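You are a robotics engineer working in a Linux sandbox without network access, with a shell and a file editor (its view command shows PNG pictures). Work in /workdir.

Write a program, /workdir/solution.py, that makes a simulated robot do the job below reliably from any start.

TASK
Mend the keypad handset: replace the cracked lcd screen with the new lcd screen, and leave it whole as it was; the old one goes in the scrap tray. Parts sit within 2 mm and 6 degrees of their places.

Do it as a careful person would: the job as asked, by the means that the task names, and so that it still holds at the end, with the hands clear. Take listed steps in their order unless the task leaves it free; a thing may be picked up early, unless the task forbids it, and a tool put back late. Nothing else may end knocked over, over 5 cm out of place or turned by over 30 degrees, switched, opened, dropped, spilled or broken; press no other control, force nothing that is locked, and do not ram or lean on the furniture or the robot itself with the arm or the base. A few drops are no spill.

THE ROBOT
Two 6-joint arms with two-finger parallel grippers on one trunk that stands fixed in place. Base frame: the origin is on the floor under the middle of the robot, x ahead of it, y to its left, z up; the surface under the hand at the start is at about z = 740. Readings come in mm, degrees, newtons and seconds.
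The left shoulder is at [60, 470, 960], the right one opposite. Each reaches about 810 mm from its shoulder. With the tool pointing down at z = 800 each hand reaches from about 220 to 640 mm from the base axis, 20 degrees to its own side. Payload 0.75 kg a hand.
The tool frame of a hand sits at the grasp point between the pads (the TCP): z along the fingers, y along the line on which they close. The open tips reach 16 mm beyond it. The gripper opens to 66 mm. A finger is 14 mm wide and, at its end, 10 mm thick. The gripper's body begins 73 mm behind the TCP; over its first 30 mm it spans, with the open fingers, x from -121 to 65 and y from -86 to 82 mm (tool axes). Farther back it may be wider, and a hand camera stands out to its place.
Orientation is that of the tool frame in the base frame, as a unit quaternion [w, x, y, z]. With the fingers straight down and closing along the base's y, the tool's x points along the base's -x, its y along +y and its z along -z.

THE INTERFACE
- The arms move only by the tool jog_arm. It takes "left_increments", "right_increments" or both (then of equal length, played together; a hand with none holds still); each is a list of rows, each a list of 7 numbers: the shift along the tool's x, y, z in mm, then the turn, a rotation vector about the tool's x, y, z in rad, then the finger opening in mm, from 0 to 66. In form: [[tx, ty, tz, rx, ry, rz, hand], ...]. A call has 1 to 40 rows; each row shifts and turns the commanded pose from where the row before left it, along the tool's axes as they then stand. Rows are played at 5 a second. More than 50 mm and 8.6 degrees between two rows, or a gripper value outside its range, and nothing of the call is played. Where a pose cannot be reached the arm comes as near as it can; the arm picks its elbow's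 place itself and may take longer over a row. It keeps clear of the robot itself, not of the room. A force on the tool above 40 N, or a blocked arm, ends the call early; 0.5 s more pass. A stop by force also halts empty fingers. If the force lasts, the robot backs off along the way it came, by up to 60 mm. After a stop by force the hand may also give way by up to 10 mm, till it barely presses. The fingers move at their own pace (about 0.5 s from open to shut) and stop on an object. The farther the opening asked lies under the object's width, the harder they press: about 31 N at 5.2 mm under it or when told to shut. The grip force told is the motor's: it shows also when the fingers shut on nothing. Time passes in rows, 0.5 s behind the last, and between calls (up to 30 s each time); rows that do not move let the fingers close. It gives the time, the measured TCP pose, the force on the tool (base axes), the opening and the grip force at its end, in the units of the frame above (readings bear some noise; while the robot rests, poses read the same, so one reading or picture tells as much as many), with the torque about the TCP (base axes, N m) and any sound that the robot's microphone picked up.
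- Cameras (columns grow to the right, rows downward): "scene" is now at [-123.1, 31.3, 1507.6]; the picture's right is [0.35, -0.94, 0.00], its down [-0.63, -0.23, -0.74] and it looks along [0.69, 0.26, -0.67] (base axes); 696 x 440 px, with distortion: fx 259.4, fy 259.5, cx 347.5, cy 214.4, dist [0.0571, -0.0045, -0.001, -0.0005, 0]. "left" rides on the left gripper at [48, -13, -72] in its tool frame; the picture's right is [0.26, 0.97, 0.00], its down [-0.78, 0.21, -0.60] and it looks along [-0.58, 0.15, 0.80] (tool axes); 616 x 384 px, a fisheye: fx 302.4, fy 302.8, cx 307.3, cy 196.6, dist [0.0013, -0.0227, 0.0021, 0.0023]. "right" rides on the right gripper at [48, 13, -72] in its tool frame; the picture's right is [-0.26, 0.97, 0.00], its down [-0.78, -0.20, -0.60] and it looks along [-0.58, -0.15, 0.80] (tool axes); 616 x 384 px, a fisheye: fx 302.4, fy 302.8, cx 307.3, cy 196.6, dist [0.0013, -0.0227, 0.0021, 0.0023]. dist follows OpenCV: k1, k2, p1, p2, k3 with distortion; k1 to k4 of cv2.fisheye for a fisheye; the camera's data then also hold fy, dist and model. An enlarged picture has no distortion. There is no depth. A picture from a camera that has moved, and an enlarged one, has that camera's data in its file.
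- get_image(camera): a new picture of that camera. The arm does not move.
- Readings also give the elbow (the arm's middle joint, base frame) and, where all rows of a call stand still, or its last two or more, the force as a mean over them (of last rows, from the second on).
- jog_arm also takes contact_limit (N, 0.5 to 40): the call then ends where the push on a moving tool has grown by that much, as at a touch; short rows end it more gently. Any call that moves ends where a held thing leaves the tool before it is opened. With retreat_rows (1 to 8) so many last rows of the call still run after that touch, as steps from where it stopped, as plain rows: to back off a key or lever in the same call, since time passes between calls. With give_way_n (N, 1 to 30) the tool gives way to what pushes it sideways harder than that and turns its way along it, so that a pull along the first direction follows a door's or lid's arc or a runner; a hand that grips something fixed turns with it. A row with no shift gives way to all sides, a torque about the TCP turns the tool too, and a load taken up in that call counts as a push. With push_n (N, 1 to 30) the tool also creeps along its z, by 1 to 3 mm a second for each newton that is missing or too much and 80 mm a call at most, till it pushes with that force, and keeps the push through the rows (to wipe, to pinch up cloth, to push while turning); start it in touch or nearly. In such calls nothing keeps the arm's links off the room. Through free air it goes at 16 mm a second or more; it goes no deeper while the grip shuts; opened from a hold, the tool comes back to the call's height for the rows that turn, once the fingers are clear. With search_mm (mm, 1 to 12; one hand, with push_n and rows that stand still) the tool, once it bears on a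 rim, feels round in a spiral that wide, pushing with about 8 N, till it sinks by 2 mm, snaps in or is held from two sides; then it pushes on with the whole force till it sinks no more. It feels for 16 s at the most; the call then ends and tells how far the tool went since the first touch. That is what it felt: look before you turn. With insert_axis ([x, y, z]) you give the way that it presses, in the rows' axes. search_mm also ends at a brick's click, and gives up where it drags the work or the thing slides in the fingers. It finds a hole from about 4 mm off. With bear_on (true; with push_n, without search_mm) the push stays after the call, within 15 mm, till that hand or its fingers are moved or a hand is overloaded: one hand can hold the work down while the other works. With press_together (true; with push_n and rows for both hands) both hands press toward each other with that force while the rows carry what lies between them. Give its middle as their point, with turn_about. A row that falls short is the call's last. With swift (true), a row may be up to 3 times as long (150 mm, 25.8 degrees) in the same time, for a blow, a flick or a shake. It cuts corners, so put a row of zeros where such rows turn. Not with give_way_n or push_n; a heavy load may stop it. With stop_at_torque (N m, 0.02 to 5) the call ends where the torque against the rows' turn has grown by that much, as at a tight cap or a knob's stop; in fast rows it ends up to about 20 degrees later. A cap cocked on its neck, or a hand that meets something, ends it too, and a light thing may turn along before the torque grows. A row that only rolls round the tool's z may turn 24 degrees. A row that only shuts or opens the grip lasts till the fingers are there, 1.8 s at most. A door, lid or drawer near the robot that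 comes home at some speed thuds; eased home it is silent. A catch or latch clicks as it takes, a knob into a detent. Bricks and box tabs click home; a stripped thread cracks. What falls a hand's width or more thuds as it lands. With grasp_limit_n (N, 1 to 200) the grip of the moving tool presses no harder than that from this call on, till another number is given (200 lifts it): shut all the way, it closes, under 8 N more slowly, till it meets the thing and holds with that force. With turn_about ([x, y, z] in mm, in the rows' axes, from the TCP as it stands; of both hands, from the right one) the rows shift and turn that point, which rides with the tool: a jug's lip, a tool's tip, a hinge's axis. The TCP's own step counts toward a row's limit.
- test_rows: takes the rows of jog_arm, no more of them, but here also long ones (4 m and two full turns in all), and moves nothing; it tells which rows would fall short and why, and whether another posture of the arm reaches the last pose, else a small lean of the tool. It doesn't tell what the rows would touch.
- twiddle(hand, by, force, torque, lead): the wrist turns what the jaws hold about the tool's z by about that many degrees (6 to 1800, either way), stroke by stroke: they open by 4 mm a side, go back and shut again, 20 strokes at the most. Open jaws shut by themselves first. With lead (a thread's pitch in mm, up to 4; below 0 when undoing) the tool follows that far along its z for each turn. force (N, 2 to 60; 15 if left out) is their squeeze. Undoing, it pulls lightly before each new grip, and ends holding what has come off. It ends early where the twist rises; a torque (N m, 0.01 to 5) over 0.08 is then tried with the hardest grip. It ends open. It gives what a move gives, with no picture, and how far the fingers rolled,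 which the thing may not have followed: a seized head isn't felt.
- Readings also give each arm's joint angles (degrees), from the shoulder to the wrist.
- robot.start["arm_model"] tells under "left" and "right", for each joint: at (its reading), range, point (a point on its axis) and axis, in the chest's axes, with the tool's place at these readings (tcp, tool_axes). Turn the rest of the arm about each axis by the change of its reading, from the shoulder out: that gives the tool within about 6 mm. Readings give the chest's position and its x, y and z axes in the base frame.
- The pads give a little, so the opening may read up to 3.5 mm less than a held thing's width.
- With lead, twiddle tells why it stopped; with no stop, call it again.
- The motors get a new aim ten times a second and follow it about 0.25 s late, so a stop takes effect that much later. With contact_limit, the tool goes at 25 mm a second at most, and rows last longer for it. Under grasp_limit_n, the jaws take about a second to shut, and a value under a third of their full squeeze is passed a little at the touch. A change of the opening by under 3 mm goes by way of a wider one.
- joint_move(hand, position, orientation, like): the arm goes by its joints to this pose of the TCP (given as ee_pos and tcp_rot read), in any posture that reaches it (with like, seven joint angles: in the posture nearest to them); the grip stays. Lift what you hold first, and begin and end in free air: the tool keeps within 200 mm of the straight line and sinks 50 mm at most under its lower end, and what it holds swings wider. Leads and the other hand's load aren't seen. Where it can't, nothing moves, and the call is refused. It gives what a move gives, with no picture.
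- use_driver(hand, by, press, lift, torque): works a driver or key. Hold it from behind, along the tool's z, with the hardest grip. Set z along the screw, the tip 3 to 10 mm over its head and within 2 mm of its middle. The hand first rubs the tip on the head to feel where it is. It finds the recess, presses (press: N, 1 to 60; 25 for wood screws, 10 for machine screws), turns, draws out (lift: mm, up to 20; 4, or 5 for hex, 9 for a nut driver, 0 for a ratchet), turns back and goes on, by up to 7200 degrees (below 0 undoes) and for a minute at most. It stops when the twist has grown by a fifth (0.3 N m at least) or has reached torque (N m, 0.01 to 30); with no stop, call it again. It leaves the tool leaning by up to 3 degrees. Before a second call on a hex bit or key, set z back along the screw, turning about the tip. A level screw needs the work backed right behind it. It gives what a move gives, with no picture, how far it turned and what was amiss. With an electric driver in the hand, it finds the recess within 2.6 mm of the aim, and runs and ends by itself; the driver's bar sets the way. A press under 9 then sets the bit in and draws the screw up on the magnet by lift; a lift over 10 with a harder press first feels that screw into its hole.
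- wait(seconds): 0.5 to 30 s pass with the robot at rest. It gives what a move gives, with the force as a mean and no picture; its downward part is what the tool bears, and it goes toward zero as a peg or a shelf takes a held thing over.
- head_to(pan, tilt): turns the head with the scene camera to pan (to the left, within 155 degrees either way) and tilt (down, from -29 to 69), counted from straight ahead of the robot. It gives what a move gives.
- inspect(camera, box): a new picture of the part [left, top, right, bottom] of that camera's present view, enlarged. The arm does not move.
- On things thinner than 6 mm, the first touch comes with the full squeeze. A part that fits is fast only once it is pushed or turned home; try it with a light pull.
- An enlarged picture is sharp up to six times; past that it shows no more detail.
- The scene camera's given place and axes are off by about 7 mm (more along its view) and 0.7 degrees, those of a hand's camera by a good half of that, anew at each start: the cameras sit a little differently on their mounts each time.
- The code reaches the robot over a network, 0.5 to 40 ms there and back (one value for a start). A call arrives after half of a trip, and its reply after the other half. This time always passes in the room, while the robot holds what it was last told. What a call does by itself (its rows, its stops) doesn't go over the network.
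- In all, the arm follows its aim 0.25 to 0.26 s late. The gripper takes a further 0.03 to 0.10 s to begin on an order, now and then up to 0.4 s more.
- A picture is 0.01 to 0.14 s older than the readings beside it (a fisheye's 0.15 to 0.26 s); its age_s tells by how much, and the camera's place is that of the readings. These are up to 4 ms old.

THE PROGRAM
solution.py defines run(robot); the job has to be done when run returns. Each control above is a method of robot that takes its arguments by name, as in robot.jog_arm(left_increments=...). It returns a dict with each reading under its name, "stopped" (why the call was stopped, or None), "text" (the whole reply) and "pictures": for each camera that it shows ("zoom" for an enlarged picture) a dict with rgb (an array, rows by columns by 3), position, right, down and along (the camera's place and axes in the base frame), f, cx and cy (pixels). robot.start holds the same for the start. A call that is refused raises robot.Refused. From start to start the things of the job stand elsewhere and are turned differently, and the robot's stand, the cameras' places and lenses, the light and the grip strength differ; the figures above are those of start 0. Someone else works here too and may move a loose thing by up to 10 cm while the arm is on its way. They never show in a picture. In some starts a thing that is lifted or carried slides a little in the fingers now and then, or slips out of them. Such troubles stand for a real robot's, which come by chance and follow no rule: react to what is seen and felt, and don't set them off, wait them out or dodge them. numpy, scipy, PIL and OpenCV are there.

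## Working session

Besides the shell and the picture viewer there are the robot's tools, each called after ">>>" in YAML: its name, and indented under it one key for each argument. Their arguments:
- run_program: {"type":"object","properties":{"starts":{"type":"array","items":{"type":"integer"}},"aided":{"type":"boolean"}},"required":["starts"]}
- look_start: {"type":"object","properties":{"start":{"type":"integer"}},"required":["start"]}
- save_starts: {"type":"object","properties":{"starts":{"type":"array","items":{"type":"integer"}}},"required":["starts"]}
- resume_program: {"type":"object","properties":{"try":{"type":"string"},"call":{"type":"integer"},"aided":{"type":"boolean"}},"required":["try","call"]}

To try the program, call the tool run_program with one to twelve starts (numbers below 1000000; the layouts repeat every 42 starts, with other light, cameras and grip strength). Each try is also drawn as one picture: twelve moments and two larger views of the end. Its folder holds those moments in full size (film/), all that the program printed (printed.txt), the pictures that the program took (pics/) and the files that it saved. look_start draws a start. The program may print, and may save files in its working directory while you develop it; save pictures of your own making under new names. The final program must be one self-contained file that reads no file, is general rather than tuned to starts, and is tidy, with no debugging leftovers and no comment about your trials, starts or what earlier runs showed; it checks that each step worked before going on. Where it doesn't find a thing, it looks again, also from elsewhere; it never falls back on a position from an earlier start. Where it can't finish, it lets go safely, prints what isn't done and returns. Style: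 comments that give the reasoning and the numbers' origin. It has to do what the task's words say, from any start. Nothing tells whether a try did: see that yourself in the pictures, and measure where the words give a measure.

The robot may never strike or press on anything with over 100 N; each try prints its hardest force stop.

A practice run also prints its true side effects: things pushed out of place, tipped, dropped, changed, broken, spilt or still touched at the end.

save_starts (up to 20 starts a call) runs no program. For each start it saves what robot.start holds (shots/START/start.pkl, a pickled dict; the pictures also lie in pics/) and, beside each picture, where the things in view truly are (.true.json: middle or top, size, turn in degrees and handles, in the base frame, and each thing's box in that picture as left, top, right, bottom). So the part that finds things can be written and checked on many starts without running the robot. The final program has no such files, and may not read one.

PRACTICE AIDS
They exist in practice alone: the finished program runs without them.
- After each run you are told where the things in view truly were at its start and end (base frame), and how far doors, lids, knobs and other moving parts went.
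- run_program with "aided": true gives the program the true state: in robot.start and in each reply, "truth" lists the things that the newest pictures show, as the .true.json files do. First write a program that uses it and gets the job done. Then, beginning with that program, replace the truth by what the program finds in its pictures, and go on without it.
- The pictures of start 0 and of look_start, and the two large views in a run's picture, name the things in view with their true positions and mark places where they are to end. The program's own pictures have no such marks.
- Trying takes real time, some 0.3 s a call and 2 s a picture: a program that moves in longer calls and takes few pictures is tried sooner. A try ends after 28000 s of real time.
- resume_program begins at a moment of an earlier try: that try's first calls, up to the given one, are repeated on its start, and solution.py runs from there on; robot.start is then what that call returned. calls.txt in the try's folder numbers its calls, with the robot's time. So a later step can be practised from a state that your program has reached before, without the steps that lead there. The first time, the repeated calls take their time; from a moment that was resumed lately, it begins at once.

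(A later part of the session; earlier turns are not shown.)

```bash
cd /workdir; ls; ls dev; wc -l dev/*.py; cat dev/core.py
```

```text
dev
pics
runs
shots
solution.py
start0
an1.py
an2.py
an3.py
an4.py
an5.py
an6.py
an7.py
an8.py
ba1.py
ba2.py
ba3.py
ba4.py
ba5.py
ba6.py
ba7.py
ba8.py
base.py
bl.py
core.py
devtools.py
e1.py
e2.py
e3.py
e4.py
e5.py
e6.py
e7.py
e8.py
hook.py
job.py
kin.py
mk.sh
mont.py
n.sh
off.py
old
reach.py
reach2.py
s.sh
see.py
t1.py
t2.py
t3.py
things.py
tr.py
trk.py
vis.py
x1.py
x2.py
x3.py
    17 dev/an1.py
    14 dev/an2.py
    26 dev/an3.py
     8 dev/an4.py
    21 dev/an5.py
    28 dev/an6.py
    22 dev/an7.py
    13 dev/an8.py
    24 dev/ba1.py
    43 dev/ba2.py
    34 dev/ba3.py
     7 dev/ba4.py
    21 dev/ba5.py
     4 dev/ba6.py
    47 dev/ba7.py
    23 dev/ba8.py
    65 dev/base.py
    33 dev/bl.py
   543 dev/core.py
    37 dev/devtools.py
    52 dev/e1.py
    18 dev/e2.py
    98 dev/e3.py
    22 dev/e4.py
    18 dev/e5.py
    22 dev/e6.py
    30 dev/e7.py
    13 dev/e8.py
    44 dev/hook.py
   462 dev/job.py
    31 dev/kin.py
    13 dev/mont.py
    53 dev/off.py
    21 dev/reach.py
    15 dev/reach2.py
    16 dev/see.py
    12 dev/t1.py
    13 dev/t2.py
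    15 dev/t3.py
   144 dev/things.py
    13 dev/tr.py
   102 dev/trk.py
    15 dev/vis.py
     7 dev/x1.py
    30 dev/x2.py
    24 dev/x3.py
  2333 total
import cv2
import numpy as np
from scipy.ndimage import gaussian_filter1d
from scipy.spatial.transform import Rotation

inv = np.linalg.inv
norm = np.linalg.norm


class Trouble(Exception):
    """A step could not be done or did not pass its check."""


def note(*words, **things):
    pass


# ---------------------------------------------------------------- poses

def pose(x=0.0, y=0.0, z=0.0, roll=0.0, pitch=0.0, yaw=0.0):
    """A 4 x 4 pose from mm and degrees."""
    T = np.eye(4)
    T[:3, :3] = Rotation.from_euler("xyz", [roll, pitch, yaw], degrees=True).as_matrix()
    T[:3, 3] = x, y, z
    return T


def from_vector(v):
    """A pose from a shift (mm) and a rotation vector (degrees)."""
    T = np.eye(4)
    T[:3, :3] = Rotation.from_rotvec(v[3:], degrees=True).as_matrix()
    T[:3, 3] = v[:3]
    return T


def to_vector(T):
    return np.r_[T[:3, 3], Rotation.from_matrix(T[:3, :3]).as_rotvec(degrees=True)]


def gap(A, B):
    """Shift and turn that take pose A to pose B, along the axes that both are given in."""
    turn = Rotation.from_matrix(B[:3, :3] @ A[:3, :3].T).as_rotvec(degrees=True)
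    return np.r_[B[:3, 3] - A[:3, 3], turn]


def moved(T, v):
    """Pose T shifted and turned about its own origin by v, along the outer axes."""
    M = from_vector(np.r_[v, np.zeros(6 - len(v))])
    M[:3, :3] = M[:3, :3] @ T[:3, :3]
    M[:3, 3] += T[:3, 3]
    return M


def raised(T, dz):
    return moved(T, [0.0, 0.0, dz])


def apply(T, points):
    return np.asarray(points, float) @ T[:3, :3].T + T[:3, 3]


def yaw_of(T):
    return np.degrees(np.arctan2(T[1, 0], T[0, 0]))


def camera_pose(picture):
    T = np.eye(4)
    axes = np.stack([picture["right"], picture["down"], picture["along"]], axis=1)
    T[:3, :3] = Rotation.from_matrix(axes).as_matrix()
    T[:3, 3] = picture["position"]
    return T


# ---------------------------------------------------------------- edges in pictures

BRIGHT = np.array([1, 1, 1]) / 3.0
RED = np.array([1.0, -0.5, -0.5])
BLUE = np.array([-1.0, 0.0, 1.0])
YELLOW = np.array([0.3, 0.7, -1.0])
ORANGE = np.array([1.0, 0.0, -1.0])
GREEN = np.array([-0.5, 1.0, -0.5])
ANY = np.zeros(3)


def line(a, b, colour, piece=5.0):
    """Edge pieces (start, end, colour) from a to b; the colour is stronger on their left."""
    a, b = np.array(a, float), np.array(b, float)
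    count = max(1, int(round(norm(b - a) / piece)))
    ends = a + np.linspace(0, 1, count + 1)[:, None] * (b - a)
    return np.c_[ends[:-1], ends[1:], np.tile(colour, (count, 1))]


def rectangle(x0, x1, y0, y1, z, colour, corner=1.0, piece=5.0, sides="rfln"):
    """The right, far, left and near side of a level rectangle with the colour inside."""
    c = corner
    ends = {"r": ((x0 + c, y0, z), (x1 - c, y0, z)), "f": ((x1, y0 + c, z), (x1, y1 - c, z)),
            "l": ((x1 - c, y1, z), (x0 + c, y1, z)), "n": ((x0, y1 - c, z), (x0, y0 + c, z))}
    return np.vstack([line(*ends[s], colour, piece) for s in sides] + [np.zeros((0, 9))])


def facing(eye, x0, x1, y0, y1):
    """The sides of an upright box whose outer walls show from eye, and the others."""
    shows = {"r": eye[1] < y0, "f": eye[0] > x1, "l": eye[1] > y1, "n": eye[0] < x0}
    return [s for s in shows if shows[s]], [s for s in shows if not shows[s]]


def pixels(picture, points):
    """Where points given in the camera's axes show in the picture."""
    x, y, z = np.moveaxis(points, -1, 0)
    if picture.get("model") == "fisheye":
        radius = np.maximum(np.hypot(x, y), 1e-9)
        angle = np.arctan2(radius, z)
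        scale = angle * np.polyval([*picture["dist"][::-1], 1.0], angle ** 2) / radius
    else:
        scale = 1.0 / np.maximum(z, 1.0)
        if picture.get("model") == "radial":
            k1, k2 = picture["dist"][:2]
            scale = scale * np.polyval([k2, k1, 1.0], np.minimum((x * x + y * y) * scale ** 2, 4.0))
    return np.stack([picture["f"] * x * scale + picture["cx"],
                     picture.get("fy", picture["f"]) * y * scale + picture["cy"]], axis=-1)


def prepare(picture, solids=()):
    """The picture with its colours as numbers and a map of where the view is clear.

    solids: (corners, windows) of things in the way, in the camera's axes; a window is a list of
    outlines, and shows what lies inside all of them."""
    def hull(points):
        spots = np.clip(pixels(picture, points), -20000, 20000).astype(np.int32)
        return cv2.fillConvexPoly(np.zeros(clear.shape, np.uint8), cv2.convexHull(spots), 1)

    clear = np.pad(np.ones(np.subtract(picture["rgb"].shape[:2], 8), np.float32), 4)
    for corners, windows in solids:
        hidden = hull(corners)
        for outlines in windows:
            hidden &= 1 - np.min([hull(points) for points in outlines], axis=0)
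        clear[hidden > 0] = 0
    return {**picture, "colours": picture["rgb"].astype(np.float32), "clear": clear}


def sample(image, spots):
    spots = np.clip(spots, -9, 9999).astype(np.float32)
    return cv2.remap(image, spots[..., 0], spots[..., 1], cv2.INTER_LINEAR, borderMode=cv2.BORDER_REPLICATE)


def piece_pixels(picture, T, edges):
    """Both ends of each piece in the picture, and its normal toward the coloured side."""
    a, b = pixels(picture, apply(T, edges[:, :3])), pixels(picture, apply(T, edges[:, 3:6]))
    along = (b - a) / np.maximum(norm(b - a, axis=1), 1e-6)[:, None]
    return a, b, np.c_[along[:, 1], -along[:, 0]]


def measure_edges(picture, T, edges, reach):
    """For each piece the best edge within reach pixels across it, and whether there is one.

    The edge is chosen on the logarithm of the colours, which ignores shade and colour cast, and
    placed on the plain colours, where blur spreads it evenly to both sides."""
    a, b, normal = piece_pixels(picture, T, edges)
    across = np.arange(-np.ceil(reach) - 5, np.ceil(reach) + 5.1, 0.5)
    spots = a[:, None] + np.linspace(0.05, 0.95, 9)[None, :, None] * (b - a)[:, None]
    grid = (spots[:, :, None] + across[:, None] * normal[:, None, None]).reshape(-1, len(across), 2)
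    profile = sample(picture["colours"], grid).reshape(len(edges), 9, -1, 3).mean(axis=1)
    step = 5 * gaussian_filter1d(np.log(profile + 12), 2.0, axis=1, order=1)
    score = (step * edges[:, None, 6:9]).sum(axis=2)
    unsigned = ~edges[:, 6:9].any(axis=1)
    score[unsigned] = np.abs(step[unsigned]).mean(axis=2)
    peak = np.zeros(score.shape, bool)
    peak[:, 1:-1] = (score[:, 1:-1] >= score[:, :-2]) & (score[:, 1:-1] >= score[:, 2:])
    merit = score * peak * (np.abs(across) <= reach) * np.exp(-0.5 * (across / reach) ** 2)
    clear = sample(picture["clear"], grid).reshape(len(edges), 9, -1).mean(axis=1) > 0.7
    merit *= clear
    rows, best = np.arange(len(edges)), merit.argmax(axis=1)
    found = merit[rows, best] > 0.035
    slope = gaussian_filter1d(profile, 1.6, axis=1, order=1)
    slope = (slope * slope[rows, best][:, None]).sum(axis=2)
    near = np.clip(best[:, None] + np.arange(-3, 4), 1, len(across) - 2)
    best = near[rows, slope[rows[:, None], near].argmax(axis=1)]
    lo, mid, hi = (slope[rows, best + k] for k in (-1, 0, 1))
    offset = across[best] + np.clip(0.25 * (lo - hi) / np.minimum(lo - 2 * mid + hi, -1e-9), -0.5, 0.5)
    return (a + b) / 2 + offset[:, None] * normal, found, clear[:, len(across) // 2]


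def misses(picture, T, edges, spots):
    a, _, normal = piece_pixels(picture, T, edges)
    return ((spots - a) * normal).sum(axis=1)


class Fit:
    """A thing's pose in the camera's axes, and how well its edges bear that out."""

    def __init__(self, T, hits, shown, spread):
        self.T, self.hits, self.shown, self.spread = T, hits, shown, spread
        self.share = hits / max(shown, 1)
        self.signs = 0


def fit_edges(views, guess, slack, reach):
    """Moves the guessed pose till the model's edges lie on those of the pictures.

    views: (picture, edges as a function of the pose) for pictures from one camera place.
    slack: how far the guess may be off, along and about the thing's own axes (mm, degrees).
    reach: the first search width in mm; it narrows to three pixels."""
    slack = np.maximum(np.array(slack, float), 1e-3)
    widest = max(3.0, reach * views[0][0]["f"] / norm(guess[:3, 3]))
    v = np.zeros(6)
    for width in [*np.geomspace(widest, 3.0, 2 + int(2.5 * np.log(widest / 3))), 3.0]:
        T = guess @ from_vector(v)
        seen = []
        for picture, model in views:
            edges = model(T)
            if len(edges) < 4:
                return Fit(guess, 0, 0, slack)
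            spots, found, inside = measure_edges(picture, T, edges, width)
            seen.append((picture, edges[found], spots[found], (inside | found).sum()))

        def errors(u):
            return np.concatenate([misses(p, guess @ from_vector(u), e, s) for p, e, s, _ in seen])

        r = errors(v)
        J = np.stack([(errors(v + 0.01 * d) - r) / 0.01 for d in np.eye(6)], axis=1)
        scale, step = width / 6, np.zeros(6)
        for loosen in (4, 2, 1, 1, 1, 1):
            weight = 1 / ((loosen * scale) ** 2 + (r + J @ step) ** 2)
            weight *= weight * (loosen * scale) ** 2
            H = J.T @ (weight[:, None] * J) + np.diag(slack ** -2)
            step = np.linalg.solve(H, -J.T @ (weight * r) - v / slack ** 2)
        v = v + step
    hits = int((np.abs(errors(v)) < 1.0).sum())
    return Fit(guess @ from_vector(v), hits, sum(s[3] for s in seen), np.sqrt(np.diag(inv(H))))


def rectify(picture, T, xs, ys, z):
    """The picture redrawn on the level z of frame T (camera's axes); NaN where it shows nothing."""
    points = apply(T, np.stack(np.meshgrid(xs, ys, [z], indexing="ij"), axis=-1)[:, :, 0])
    spots = pixels(picture, points)
    blur = 0.4 * (xs[1] - xs[0]) * picture["f"] / norm(points.mean(axis=(0, 1)))
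    clear = np.where(picture["clear"] > 0, np.float32(1), np.float32(0))
    weight = sample(cv2.GaussianBlur(clear, (0, 0), max(blur, 0.3)), spots)[..., None]
    rgb = sample(cv2.GaussianBlur(picture["colours"] * clear[..., None], (0, 0), max(blur, 0.3)), spots)
    return rgb / np.maximum(weight, 1e-3), weight[..., 0] > 0.5


def edge_field(rgb, clear, colour):
    """Vectors up to 1 long across the edges of that colour; for any colour, at twice the angle."""
    gx, gy = np.gradient(np.log(rgb + 12), axis=(0, 1))
    inner = cv2.erode(clear.astype(np.uint8), np.ones((3, 3), np.uint8))[..., None]
    gx, gy = (cv2.GaussianBlur(g * inner, (5, 5), 0.9) for g in (gx, gy))
    if any(colour):
        gx, gy = gx @ np.float32(colour), gy @ np.float32(colour)
        return np.array([gx, gy]) / np.sqrt(gx ** 2 + gy ** 2 + 0.04 ** 2)
    return np.array([gx ** 2 - gy ** 2, 2 * gx * gy]).mean(axis=3) / ((gx ** 2 + gy ** 2).mean(axis=2) + 0.04 ** 2)


def search(picture, guess, edges, radius, turn, step, count):
    """The likeliest poses within radius mm and turn degrees of the guess, in its own plane."""
    middles = (edges[:, :2] + edges[:, 3:5]) / 2
    normals = np.arctan2(edges[:, 4] - edges[:, 1], edges[:, 3] - edges[:, 0]) + np.pi / 2
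    size = norm(middles, axis=1).max()
    n, m = int(radius / step) + 1, int(size / step) + 2
    axis = step * np.arange(-n - m, n + m + 1)
    kinds, kind = np.unique(edges[:, [2, 6, 7, 8]], axis=0, return_inverse=True)
    levels = {z: rectify(picture, guess, axis, axis, z) for z in set(kinds[:, 0])}
    fields = [edge_field(*levels[z], colour) for z, *colour in kinds]
    power = np.where(edges[:, 6:9].any(axis=1), 1, 2)
    best, yaws = np.full((2 * n + 1, 2 * n + 1), -np.inf), np.zeros((2 * n + 1, 2 * n + 1))
    for yaw in np.linspace(-turn, turn, 1 + 2 * int(np.ceil(np.radians(turn) * size / (1.5 * step)))):
        score = np.zeros(best.shape, np.float32)
        cells = np.rint(middles @ pose(yaw=yaw)[:2, :2].T / step).astype(int) + m
        angles = np.float32(power * (normals + np.radians(yaw)))
        for (i, j), nx, ny, k in zip(cells, np.cos(angles), np.sin(angles), kind.ravel()):
            gx, gy = fields[k][:, i:i + 2 * n + 1, j:j + 2 * n + 1]
            score += nx * gx + ny * gy
        yaws[score > best] = yaw
        best = np.maximum(best, score)
    poses = []
    for _ in range(count):
        i, j = np.unravel_index(best.argmax(), best.shape)
        poses.append(guess @ pose((i - n) * step, (j - n) * step, yaw=yaws[i, j]))
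        best[max(i - 2, 0):i + 3, max(j - 2, 0):j + 3] = -np.inf
    return poses


# ---------------------------------------------------------------- the arms

TIP = pose(3.7, 0, 15.0)
FINGER_SKEW = 4.25


def finger_outlines(opening):
    """For each finger: its side, three corners of its tip and the ways of its outline from there."""
    skew = pose(pitch=FINGER_SKEW)
    for side in (-1, 1):
        y = side * (opening / 2 - 0.18)
        yield side, *apply(skew, [(4.9, y, 0), (-4.9, y, 0), (4.9, y + side * 2.46, 0),
                                  (-0.28, side * 0.098, -1), (0.28, side * 0.44, -1)])


def finger_edges(opening):
    """The fingers' outline as their own camera sees it, in the frame of the tips."""
    pieces = []
    for side, near, far, outer, back, out in finger_outlines(opening):
        pieces += [line(0.85 * near + 0.15 * far, 0.15 * near + 0.85 * far, -side * BRIGHT, 2.3),
                   line(far + 2 * back, far + 40 * back, -side * BRIGHT, 4),
                   line(outer + 2 * out, outer + 28 * out, side * BRIGHT, 3.6)]
    return np.vstack(pieces)


def finger_solids(opening, T):
    return [(apply(T, [near, far, outer, far + 60 * back, outer + 45 * out]), [])
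            for _, near, far, outer, back, out in finger_outlines(opening)]


class Chain:
    """Kinematics of one arm, from the joint angles (degrees) to the fingertips."""
    JOINTS = [0, 1, 3, 4, 5, 6]

    def __init__(self, model, chest):
        self.at = np.array(model["at"])[self.JOINTS]
        self.range = np.array(model["range"])[self.JOINTS]
        self.points = np.array(model["point"])[self.JOINTS] + chest
        self.axes = np.array(model["axis"])[self.JOINTS]
        self.axes /= norm(self.axes, axis=1)[:, None]
        tool = np.eye(4)
        tool[:3, :3] = Rotation.from_matrix(np.transpose(model["tool_axes"])).as_matrix()
        tool[:3, 3] = np.add(model["tcp"], chest)
        self.home = tool @ TIP
        self.shoulder = self.points[1]
        self.wrist = apply(inv(self.home), self.points[4])

    def forward(self, q):
        """The tips' pose, and its change for a degree of each joint."""
        turns = Rotation.from_rotvec(self.axes * (q - self.at)[:, None], degrees=True).as_matrix()
        T, axes, points = np.eye(4), [], []
        for axis, point, turn in zip(self.axes, self.points, turns):
            axes.append(T[:3, :3] @ axis)
            points.append(apply(T, point))
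            link = np.eye(4)
            link[:3, :3], link[:3, 3] = turn, point - turn @ point
            T = T @ link
        T = T @ self.home
        return T, np.vstack([np.radians(np.cross(axes, T[:3, 3] - np.array(points)).T), np.transpose(axes)])

    def inverse(self, T, q):
        for _ in range(60):
            at, J = self.forward(q)
            step = np.linalg.solve(J.T @ J + 1e-4 * np.eye(6), J.T @ gap(at, T))
            q = q + step * min(1.0, 10 / max(np.abs(step).max(), 1e-9))
            q[2] = max(q[2], 15.0)
            if np.abs(step).max() < 1e-4:
                break
        return q

    def reaches(self, T, lean):
        """Whether the tips get to T, and 30 mm above it, with the elbow bent and the shoulder off its stop."""
        if norm(apply(raised(T, 30), self.wrist) - self.shoulder) > min(550 + 1.4 * lean, 590):
            return False
        return self.inverse(T, self.at)[1] < self.range[1, 1] - 2.5


class Arm:
    FRICTION = np.array([0.33, 0.75, 0.45, 0.25, 0.2, 0.3])

    def __init__(self, robot, side):
        self.robot, self.side = robot, side
        start = robot.start
        self.chain = Chain(start["arm_model"][side], np.array(start["chest position"]))
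        self.lens = start["pictures"][side]
        self.twist = np.eye(4)
        self.read(start)
        self.command = self.reading
        self.grip = float(np.clip(self.opening, 0, 66))
        self.camera = inv(self.reading) @ camera_pose(self.lens)
        self.calibrated = False
        self.load = None
        self.sounds = ""
        self.sag = np.array([0, -1.0, -0.6, -0.2, 0, 0])
        self.way = np.zeros(6)
        self.landings = 0

    def read(self, reply):
        w, x, y, z = reply[self.side + "_tcp_rot"]
        tool = np.eye(4)
        tool[:3, :3] = Rotation.from_quat([x, y, z, w]).as_matrix()
        tool[:3, 3] = reply[self.side + "_ee_pos"]
        told = np.array(reply[self.side + "_joint angles"])[Chain.JOINTS]
        at, J = self.chain.forward(told)
        weight = np.array([1, 1, 1, 0.6, 0.6, 0.6])
        A = np.vstack([J * weight[:, None], np.eye(6)])
        self.q = told + np.linalg.lstsq(A, np.r_[gap(at, tool @ TIP) * weight, np.zeros(6)], rcond=None)[0]
        self.reading = self.chain.forward(self.q)[0]
        self.opening = reply[self.side + "_opening"]
        self.force = np.array(reply[self.side + "_force"])

    @property
    def tips(self):
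        return self.reading @ self.twist

    @property
    def eye(self):
        return self.tips @ self.camera

    def joints_for(self, tips, near=None):
        return self.chain.inverse(tips @ inv(self.twist), self.q if near is None else near)

    def aim(self, q, way=0.0):
        """The command under which the joints rest at q, or slide to it in the given ways."""
        return self.chain.forward(q + self.sag + way * self.FRICTION)[0]

    def send(self, aims, grip=None, **options):
        """Sends the command through the given poses, one row or more for each."""
        if grip is not None:
            self.grip = float(grip)
        rows, tool = [], self.command @ inv(TIP)
        for aim in aims:
            way = gap(tool, aim @ inv(TIP))
            for left in range(int(max(norm(way[:3]) / 45, norm(way[3:]) / 8)) + 1, 0, -1):
                v = to_vector(inv(tool) @ aim @ inv(TIP)) / left
                shift, turn = np.round(v[:3], 1), np.round(np.radians(v[3:]), 3)
                tool = tool @ from_vector(np.r_[shift, np.degrees(turn)])
                rows.append([*shift.tolist(), *turn.tolist(), self.grip])
        self.command = tool @ TIP
        for k in range(0, len(rows), 40):
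            reply = self.robot.jog_arm(**{self.side + "_increments": rows[k:k + 40]}, **options)
            self.read(reply)
            self.sounds += str(reply.get("heard", ""))
            if reply["stopped"] or "out of reach" in reply["text"]:
                self.command = self.reading
                raise Trouble(f"the {self.side} arm was stopped: {reply['stopped'] or 'out of reach'}")

    def run_joints(self, poses, gain, rest, **options):
        """Drives the tips through the poses, each joint pushed through its friction the way it has to go."""
        path, way, aims = [self.q], np.zeros(6), []
        for T in poses:
            path.append(self.joints_for(T, path[-1]))
            way = np.clip(way + (path[-1] - path[-2]) / 0.1, -1, 1)
            aims += [self.aim(q, way) for q in path[-1 if aims else 0:]]
        self.way = way * (0.3 if rest else 1.0)
        self.send(aims + aims[-1:] + [self.aim(path[-1], self.way)] * (2 * rest), **options)
        self.sag += gain * np.abs(way) * np.clip(path[-1] - self.q, -1.0, 1.0)

    def move(self, target, step=25.0, free=True, rest=True, **options):
        """Moves the tips straight to target, step mm a row, slower over the last rows."""
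        way = gap(self.tips, target)
        count = int(max(norm(way[:3]) / step, norm(way[3:]) / 6)) + 1
        shares = np.r_[1:count, count - np.array([0.5, 0.15, 0, 0] if step > 10 else [0, 0])] / count
        self.run_joints([moved(self.tips, way * share) for share in shares], 0.7 * free, rest, **options)
        self.landings = 0

    def land(self, target, free=True):
        """Comes down on target, always in the same way."""
        radial = outward(self, target)[:3, 0]
        J = self.chain.forward(self.q)[1]
        tilts = [np.r_[0, 0, 0, 1.6 * np.cross(radial, [0, 0, 1]) + roll * radial] for roll in (1.4, -1.4)]
        tilt = max(tilts, key=lambda v: (np.abs(np.linalg.solve(J, v))[[0, 3]] * [3, 1]).min())
        poses = [raised(self.tips, max(target[2, 3] + 12 - self.tips[2, 3], 0))]
        poses += [moved(raised(target, height), share * tilt) for height, share in
                  [(14, 2), (14, 2), (10.5, 1.6), (7.5, 1.25), (5, 0.95), (3, 0.65), (1.5, 0.35), (0, 0)]]
        self.landings += free
        self.run_joints(poses, free * max(1 / max(self.landings, 1), 0.3), False)
        return gap(target, self.tips)

    def land_within(self, target, sideways, height, tries):
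        for _ in range(tries):
            error = self.land(target)
            note("land", error)
            if norm(error[:2]) < sideways and abs(error[2]) < height:
                return True
        return False

    def stir(self, target, depth, size=1.0):
        """Presses down as if to go depth mm farther, while the wrist spirals the tips round target."""
        J = self.chain.forward(self.q)[1]
        step = np.array([0, 1.0, 0.9, 0, 0, 0]) * depth / -J[2, 1]
        step[3:5] = np.linalg.solve(J[:2, 3:5], gap(self.tips, target)[:2]).clip(-0.7, 0.7)
        self.way = np.array([0, 1.0, 0, 0, 0, 0])
        spiral = size * np.r_[np.linspace(0.35, 0.6, 16) * np.exp(1j * np.pi / 4 * np.arange(16)), 0, 0]
        self.send([self.aim(self.q + step + [0, 0, 0, s.real, s.imag, 0], self.way) for s in spiral])

    def ease(self):
        """Takes the pressure off without pulling back."""
        self.send([self.aim(self.q, 0.6 * self.way)] * 2)

    def place(self, q):
        """Goes by the joints, which also tells exactly what pose is commanded."""
        aim = self.aim(q)
        tool = aim @ inv(TIP)
        x, y, z, w = Rotation.from_matrix(tool[:3, :3]).as_quat().tolist()
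        try:
            self.read(self.robot.joint_move(hand=self.side, position=tool[:3, 3].tolist(), orientation=[w, x, y, z],
                                            like=np.insert(q, 2, 0).tolist()))
            self.command = aim
        except self.robot.Refused:
            note("refused")
            pass

    def off(self, target):
        return norm(target[:3, 3] - self.tips[:3, 3])

    def holds(self, part):
        return -3.5 < self.opening - part.width < 0.5

    def set_grip(self, opening, **options):
        self.send([self.command] * 3, opening, **options)

    def photo(self, points, margin=8):
        """An enlarged picture of the hand's camera that holds the given points."""
        spots = pixels(self.lens, apply(inv(self.eye), points))
        size = np.array(self.lens["rgb"].shape[1::-1])
        lo = np.clip(spots.min(axis=0) - margin, [70, 0], size - [170, 100])
        hi = np.clip(spots.max(axis=0) + margin, lo + 100, size - [70, 0])
        return self.robot.inspect(camera=self.side, box=[int(v) for v in (*lo, *hi)])["pictures"]["zoom"]

    def calibrate(self):
        """Finds the camera's true place from the fingers, seen at two openings."""
        views = []
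        for opening in (66, 40):
            self.set_grip(opening)
            edges = finger_edges(self.opening)
            views.append((prepare(self.photo(apply(self.tips, edges[:, :3]), 20)), lambda T, e=edges: e))
        fits = [fit_edges(views, inv(self.camera) @ pose(x, y, 0), [4, 4, 4, 0.3, 0.3, 0.3], 3.0)
                for x in (-4, 0, 4) for y in (-4, 0, 4)]
        best = max(fits, key=lambda f: f.hits)
        if best.share > 0.7:
            self.camera, self.calibrated = inv(best.T), True
        return self.calibrated

    def level_by(self, T):
        """Takes T, a level thing in the camera's axes, to correct the hand's read tilt."""
        up = (self.reading @ self.camera @ T)[:3, 2]
        fix = Rotation.align_vectors([[0, 0, 1.0]], [up])[0].as_matrix()
        self.twist = np.eye(4)
        self.twist[:3, :3] = self.reading[:3, :3].T @ fix @ self.reading[:3, :3]


def outward(arm, T):
    """A level frame at T whose x points away from the arm's shoulder."""
    way = T[:2, 3] - arm.chain.shoulder[:2]
    return pose(*T[:3, 3], yaw=np.degrees(np.arctan2(way[1], way[0])))


def hand_pose(lean, x=0.0, y=0.0, z=0.0):
    """The tips over a part's frame: closing across it, the fingers leaning ahead along its x."""
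    return pose(x, y, z, pitch=180 - lean)
```

```bash
cd /workdir; cat dev/things.py
```

```text
# ---------------------------------------------------------------- the things

TABLE = 740.0


def outline(eye, x, y, top, bottom, colour, corner, piece):
    """The outline of an upright box: top edges, or bottom edges where a wall shows."""
    shown, hidden = facing(eye, -x, x, -y, y)
    sides = [rectangle(-x, x, -y, y, top, colour, corner, piece, hidden)]
    if bottom is not None:
        sides.append(rectangle(-x, x, -y, y, bottom, colour, corner, piece, shown))
    return np.vstack(sides)


def holder_edges(eye):
    return rectangle(-80.3, 80.3, -42, 42, -15.4, BLUE, 3, 8)


def body_edges(eye):
    return np.vstack([rectangle(-56, 56, -23.6, 23.6, -0.7, -BLUE, 9, 8, "lr"),
                      rectangle(-50, -6.15, -20, 20, 1.4, -GREEN, 3, 4, "f")])


def board_edges(eye):
    return rectangle(-85, 85, -64.9, 64.9, -5, BLUE, 12, 8)


def tray_edges(eye):
    return outline(eye, 40, 55, 18, -4, YELLOW, 10, 8)


def front_edges(eye):
    return np.vstack([outline(eye, 57.9, 25.2, 5.8, None, RED, 12, 6),
                      rectangle(-48.6, -8.3, -18.45, 18.45, 5.8, -RED),
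                      rectangle(4.65, 45.05, -16.5, 16.5, 5.8, -RED)])


def bezel_edges(eye):
    return np.vstack([outline(eye, 25.2, 20.3, 5.1, None, ANY, 2, 4),
                      rectangle(-21.5, 21.5, -16.5, 16.5, 5.1, ANY, 2, 4)])


def lcd_edges(eye):
    return np.vstack([outline(eye, 23, 18, 4, None, BRIGHT, 4, 4),
                      rectangle(-18.1, 21.9, -16.5, 16.5, 4, -BRIGHT, 1, 4),
                      rectangle(-23, -19, -12, 12, 4, ORANGE, 0.7, 4, "rfl")])


class Thing:
    """Something known by its edges; pose is where it was last seen, in the base frame."""

    def __init__(self, name, edges, half, level, step):
        self.name, self.edges, self.half, self.level, self.step = name, edges, half, level, step
        self.pose = None

    def model(self, T):
        return self.edges(inv(T)[:3, 3])

    def corners(self, T, margin=0.0):
        x, y = np.add(self.half, margin)
        return apply(T, [(x, y, 0), (x, -y, 0), (-x, y, 0), (-x, -y, 0)])

    def fit(self, picture, guess, slack, reach=2.0):
        return fit_edges([(picture, self.model)], guess, slack, reach)

    def find(self, picture, guess, radius, turn, height=5.0, tilt=2.0, count=3):
        """The best fit within radius mm and turn degrees of the guess (camera's axes)."""
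        poses = search(picture, guess, self.model(guess), radius, turn, self.step, count)
        slack = [2 * self.step, 2 * self.step, height, tilt, tilt, 3.0]
        return max((self.fit(picture, T, slack, 2.5 * self.step) for T in poses), key=lambda f: f.hits + f.signs)


class Phone(Thing):
    """The phone's body in its holder; once learnt, the signs on the keys sharpen its pose."""

    def __init__(self):
        super().__init__("phone holder", self.all_edges, (80, 42), TABLE + 30, 3.0)
        self.closed = True
        self.signs = None

    def all_edges(self, eye):
        return np.vstack([holder_edges(eye), front_edges(eye) if self.closed else body_edges(eye)])

    def fit(self, picture, guess, slack, reach=2.0):
        fit = super().fit(picture, guess, slack, reach)
        if self.signs is None or picture["f"] < 2 * norm(guess[:3, 3]):
            return fit
        views = [(picture, self.model), (picture, lambda T: self.signs)]
        fine = max((fit_edges(views, fit.T @ pose(x), np.minimum(slack, [1, 1, 1, 0.3, 0.3, 0.5]), 0.5)
                    for x in (0, -0.8, 0.8)), key=lambda f: f.hits)
        fit.T, fit.spread, fit.signs = fine.T, fine.spread, fine.hits - fit.hits
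        return fit

    def learn_signs(self, picture, T):
        xs, ys = np.arange(-48, -9, 0.1), np.arange(-17, 17, 0.1)
        grey = rectify(picture, T, xs, ys, 7.0)[0].mean(axis=2)
        on_key = (np.abs((xs + 32.1) % 8 - 4) < 2.7)[:, None] & (np.abs((ys + 6.2) % 12.4 - 6.2) < 4)
        white = on_key & (grey > np.percentile(grey[on_key], [30, 99]).mean())
        pieces = []
        for contour in cv2.findContours(white.astype(np.uint8), cv2.RETR_LIST, cv2.CHAIN_APPROX_NONE)[0]:
            points = np.c_[xs[contour[:, 0, 1]], ys[contour[:, 0, 0]], np.full(len(contour), 7.0)]
            pieces += [np.r_[a, b, BRIGHT] for a, b in zip(points[::16], points[8::16]) if norm(a - b) > 0.7]
        if len(pieces) < 20:
            return
        edges = np.array(pieces)
        spots, found, _ = measure_edges(picture, T, edges, 3.0)
        a, b, _ = piece_pixels(picture, T, edges)
        rays = np.c_[(spots - [picture["cx"], picture["cy"]]) / picture["f"], np.ones(len(edges))] @ T[:3, :3]
        eye = inv(T)[:3, 3]
        shift = eye + rays * ((7.0 - eye[2]) / rays[:, 2:]) - (edges[:, :3] + edges[:, 3:6]) / 2
        self.signs = (edges + np.c_[shift, shift, np.zeros((len(edges), 3))])[found]


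class Part(Thing):
    """A part of the phone: it lies at pose, or sits at held in the frame of the fingertips."""

    def __init__(self, name, edges, half, heights, windows, seat, rest, grip_height, rim):
        super().__init__(name, edges, half, TABLE + 12, 1.0)
        self.heights, self.windows, self.seat, self.rest = heights, windows, seat, rest
        self.grip_height, self.rim = grip_height, rim
        self.width = 2 * half[1]
        self.held = self.taken = None
        self.site = self.place = None

    def lies_on(self, site, place):
        self.site, self.place, self.pose = site, place, site.pose @ place

    def hand(self, lean):
        corner = 4.9 * np.sin(np.radians(lean - FINGER_SKEW))
        return hand_pose(lean, corner * 0.8, 0, self.grip_height + corner * 0.7)

    def well_held(self):
        slide = gap(inv(self.taken), inv(self.held))
        return abs(slide[0]) < 12 and abs(slide[2]) < 1.6 and abs(slide[4]) < 8

    def solid(self, T, margin):
        """What the part hides when it is at T, give or take margin mm."""
        def window(x0, x1, y, z):
            return apply(T, [(x, side * (y - margin), z) for x in (x0 + margin, x1 - margin) for side in (-1, 1)])

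        corners = np.vstack([self.corners(T @ pose(z=z), margin) for z in self.heights])
        return corners, [[window(x0, x1, y, z) for z in (under, self.heights[1])] for x0, x1, y, under in self.windows]
```

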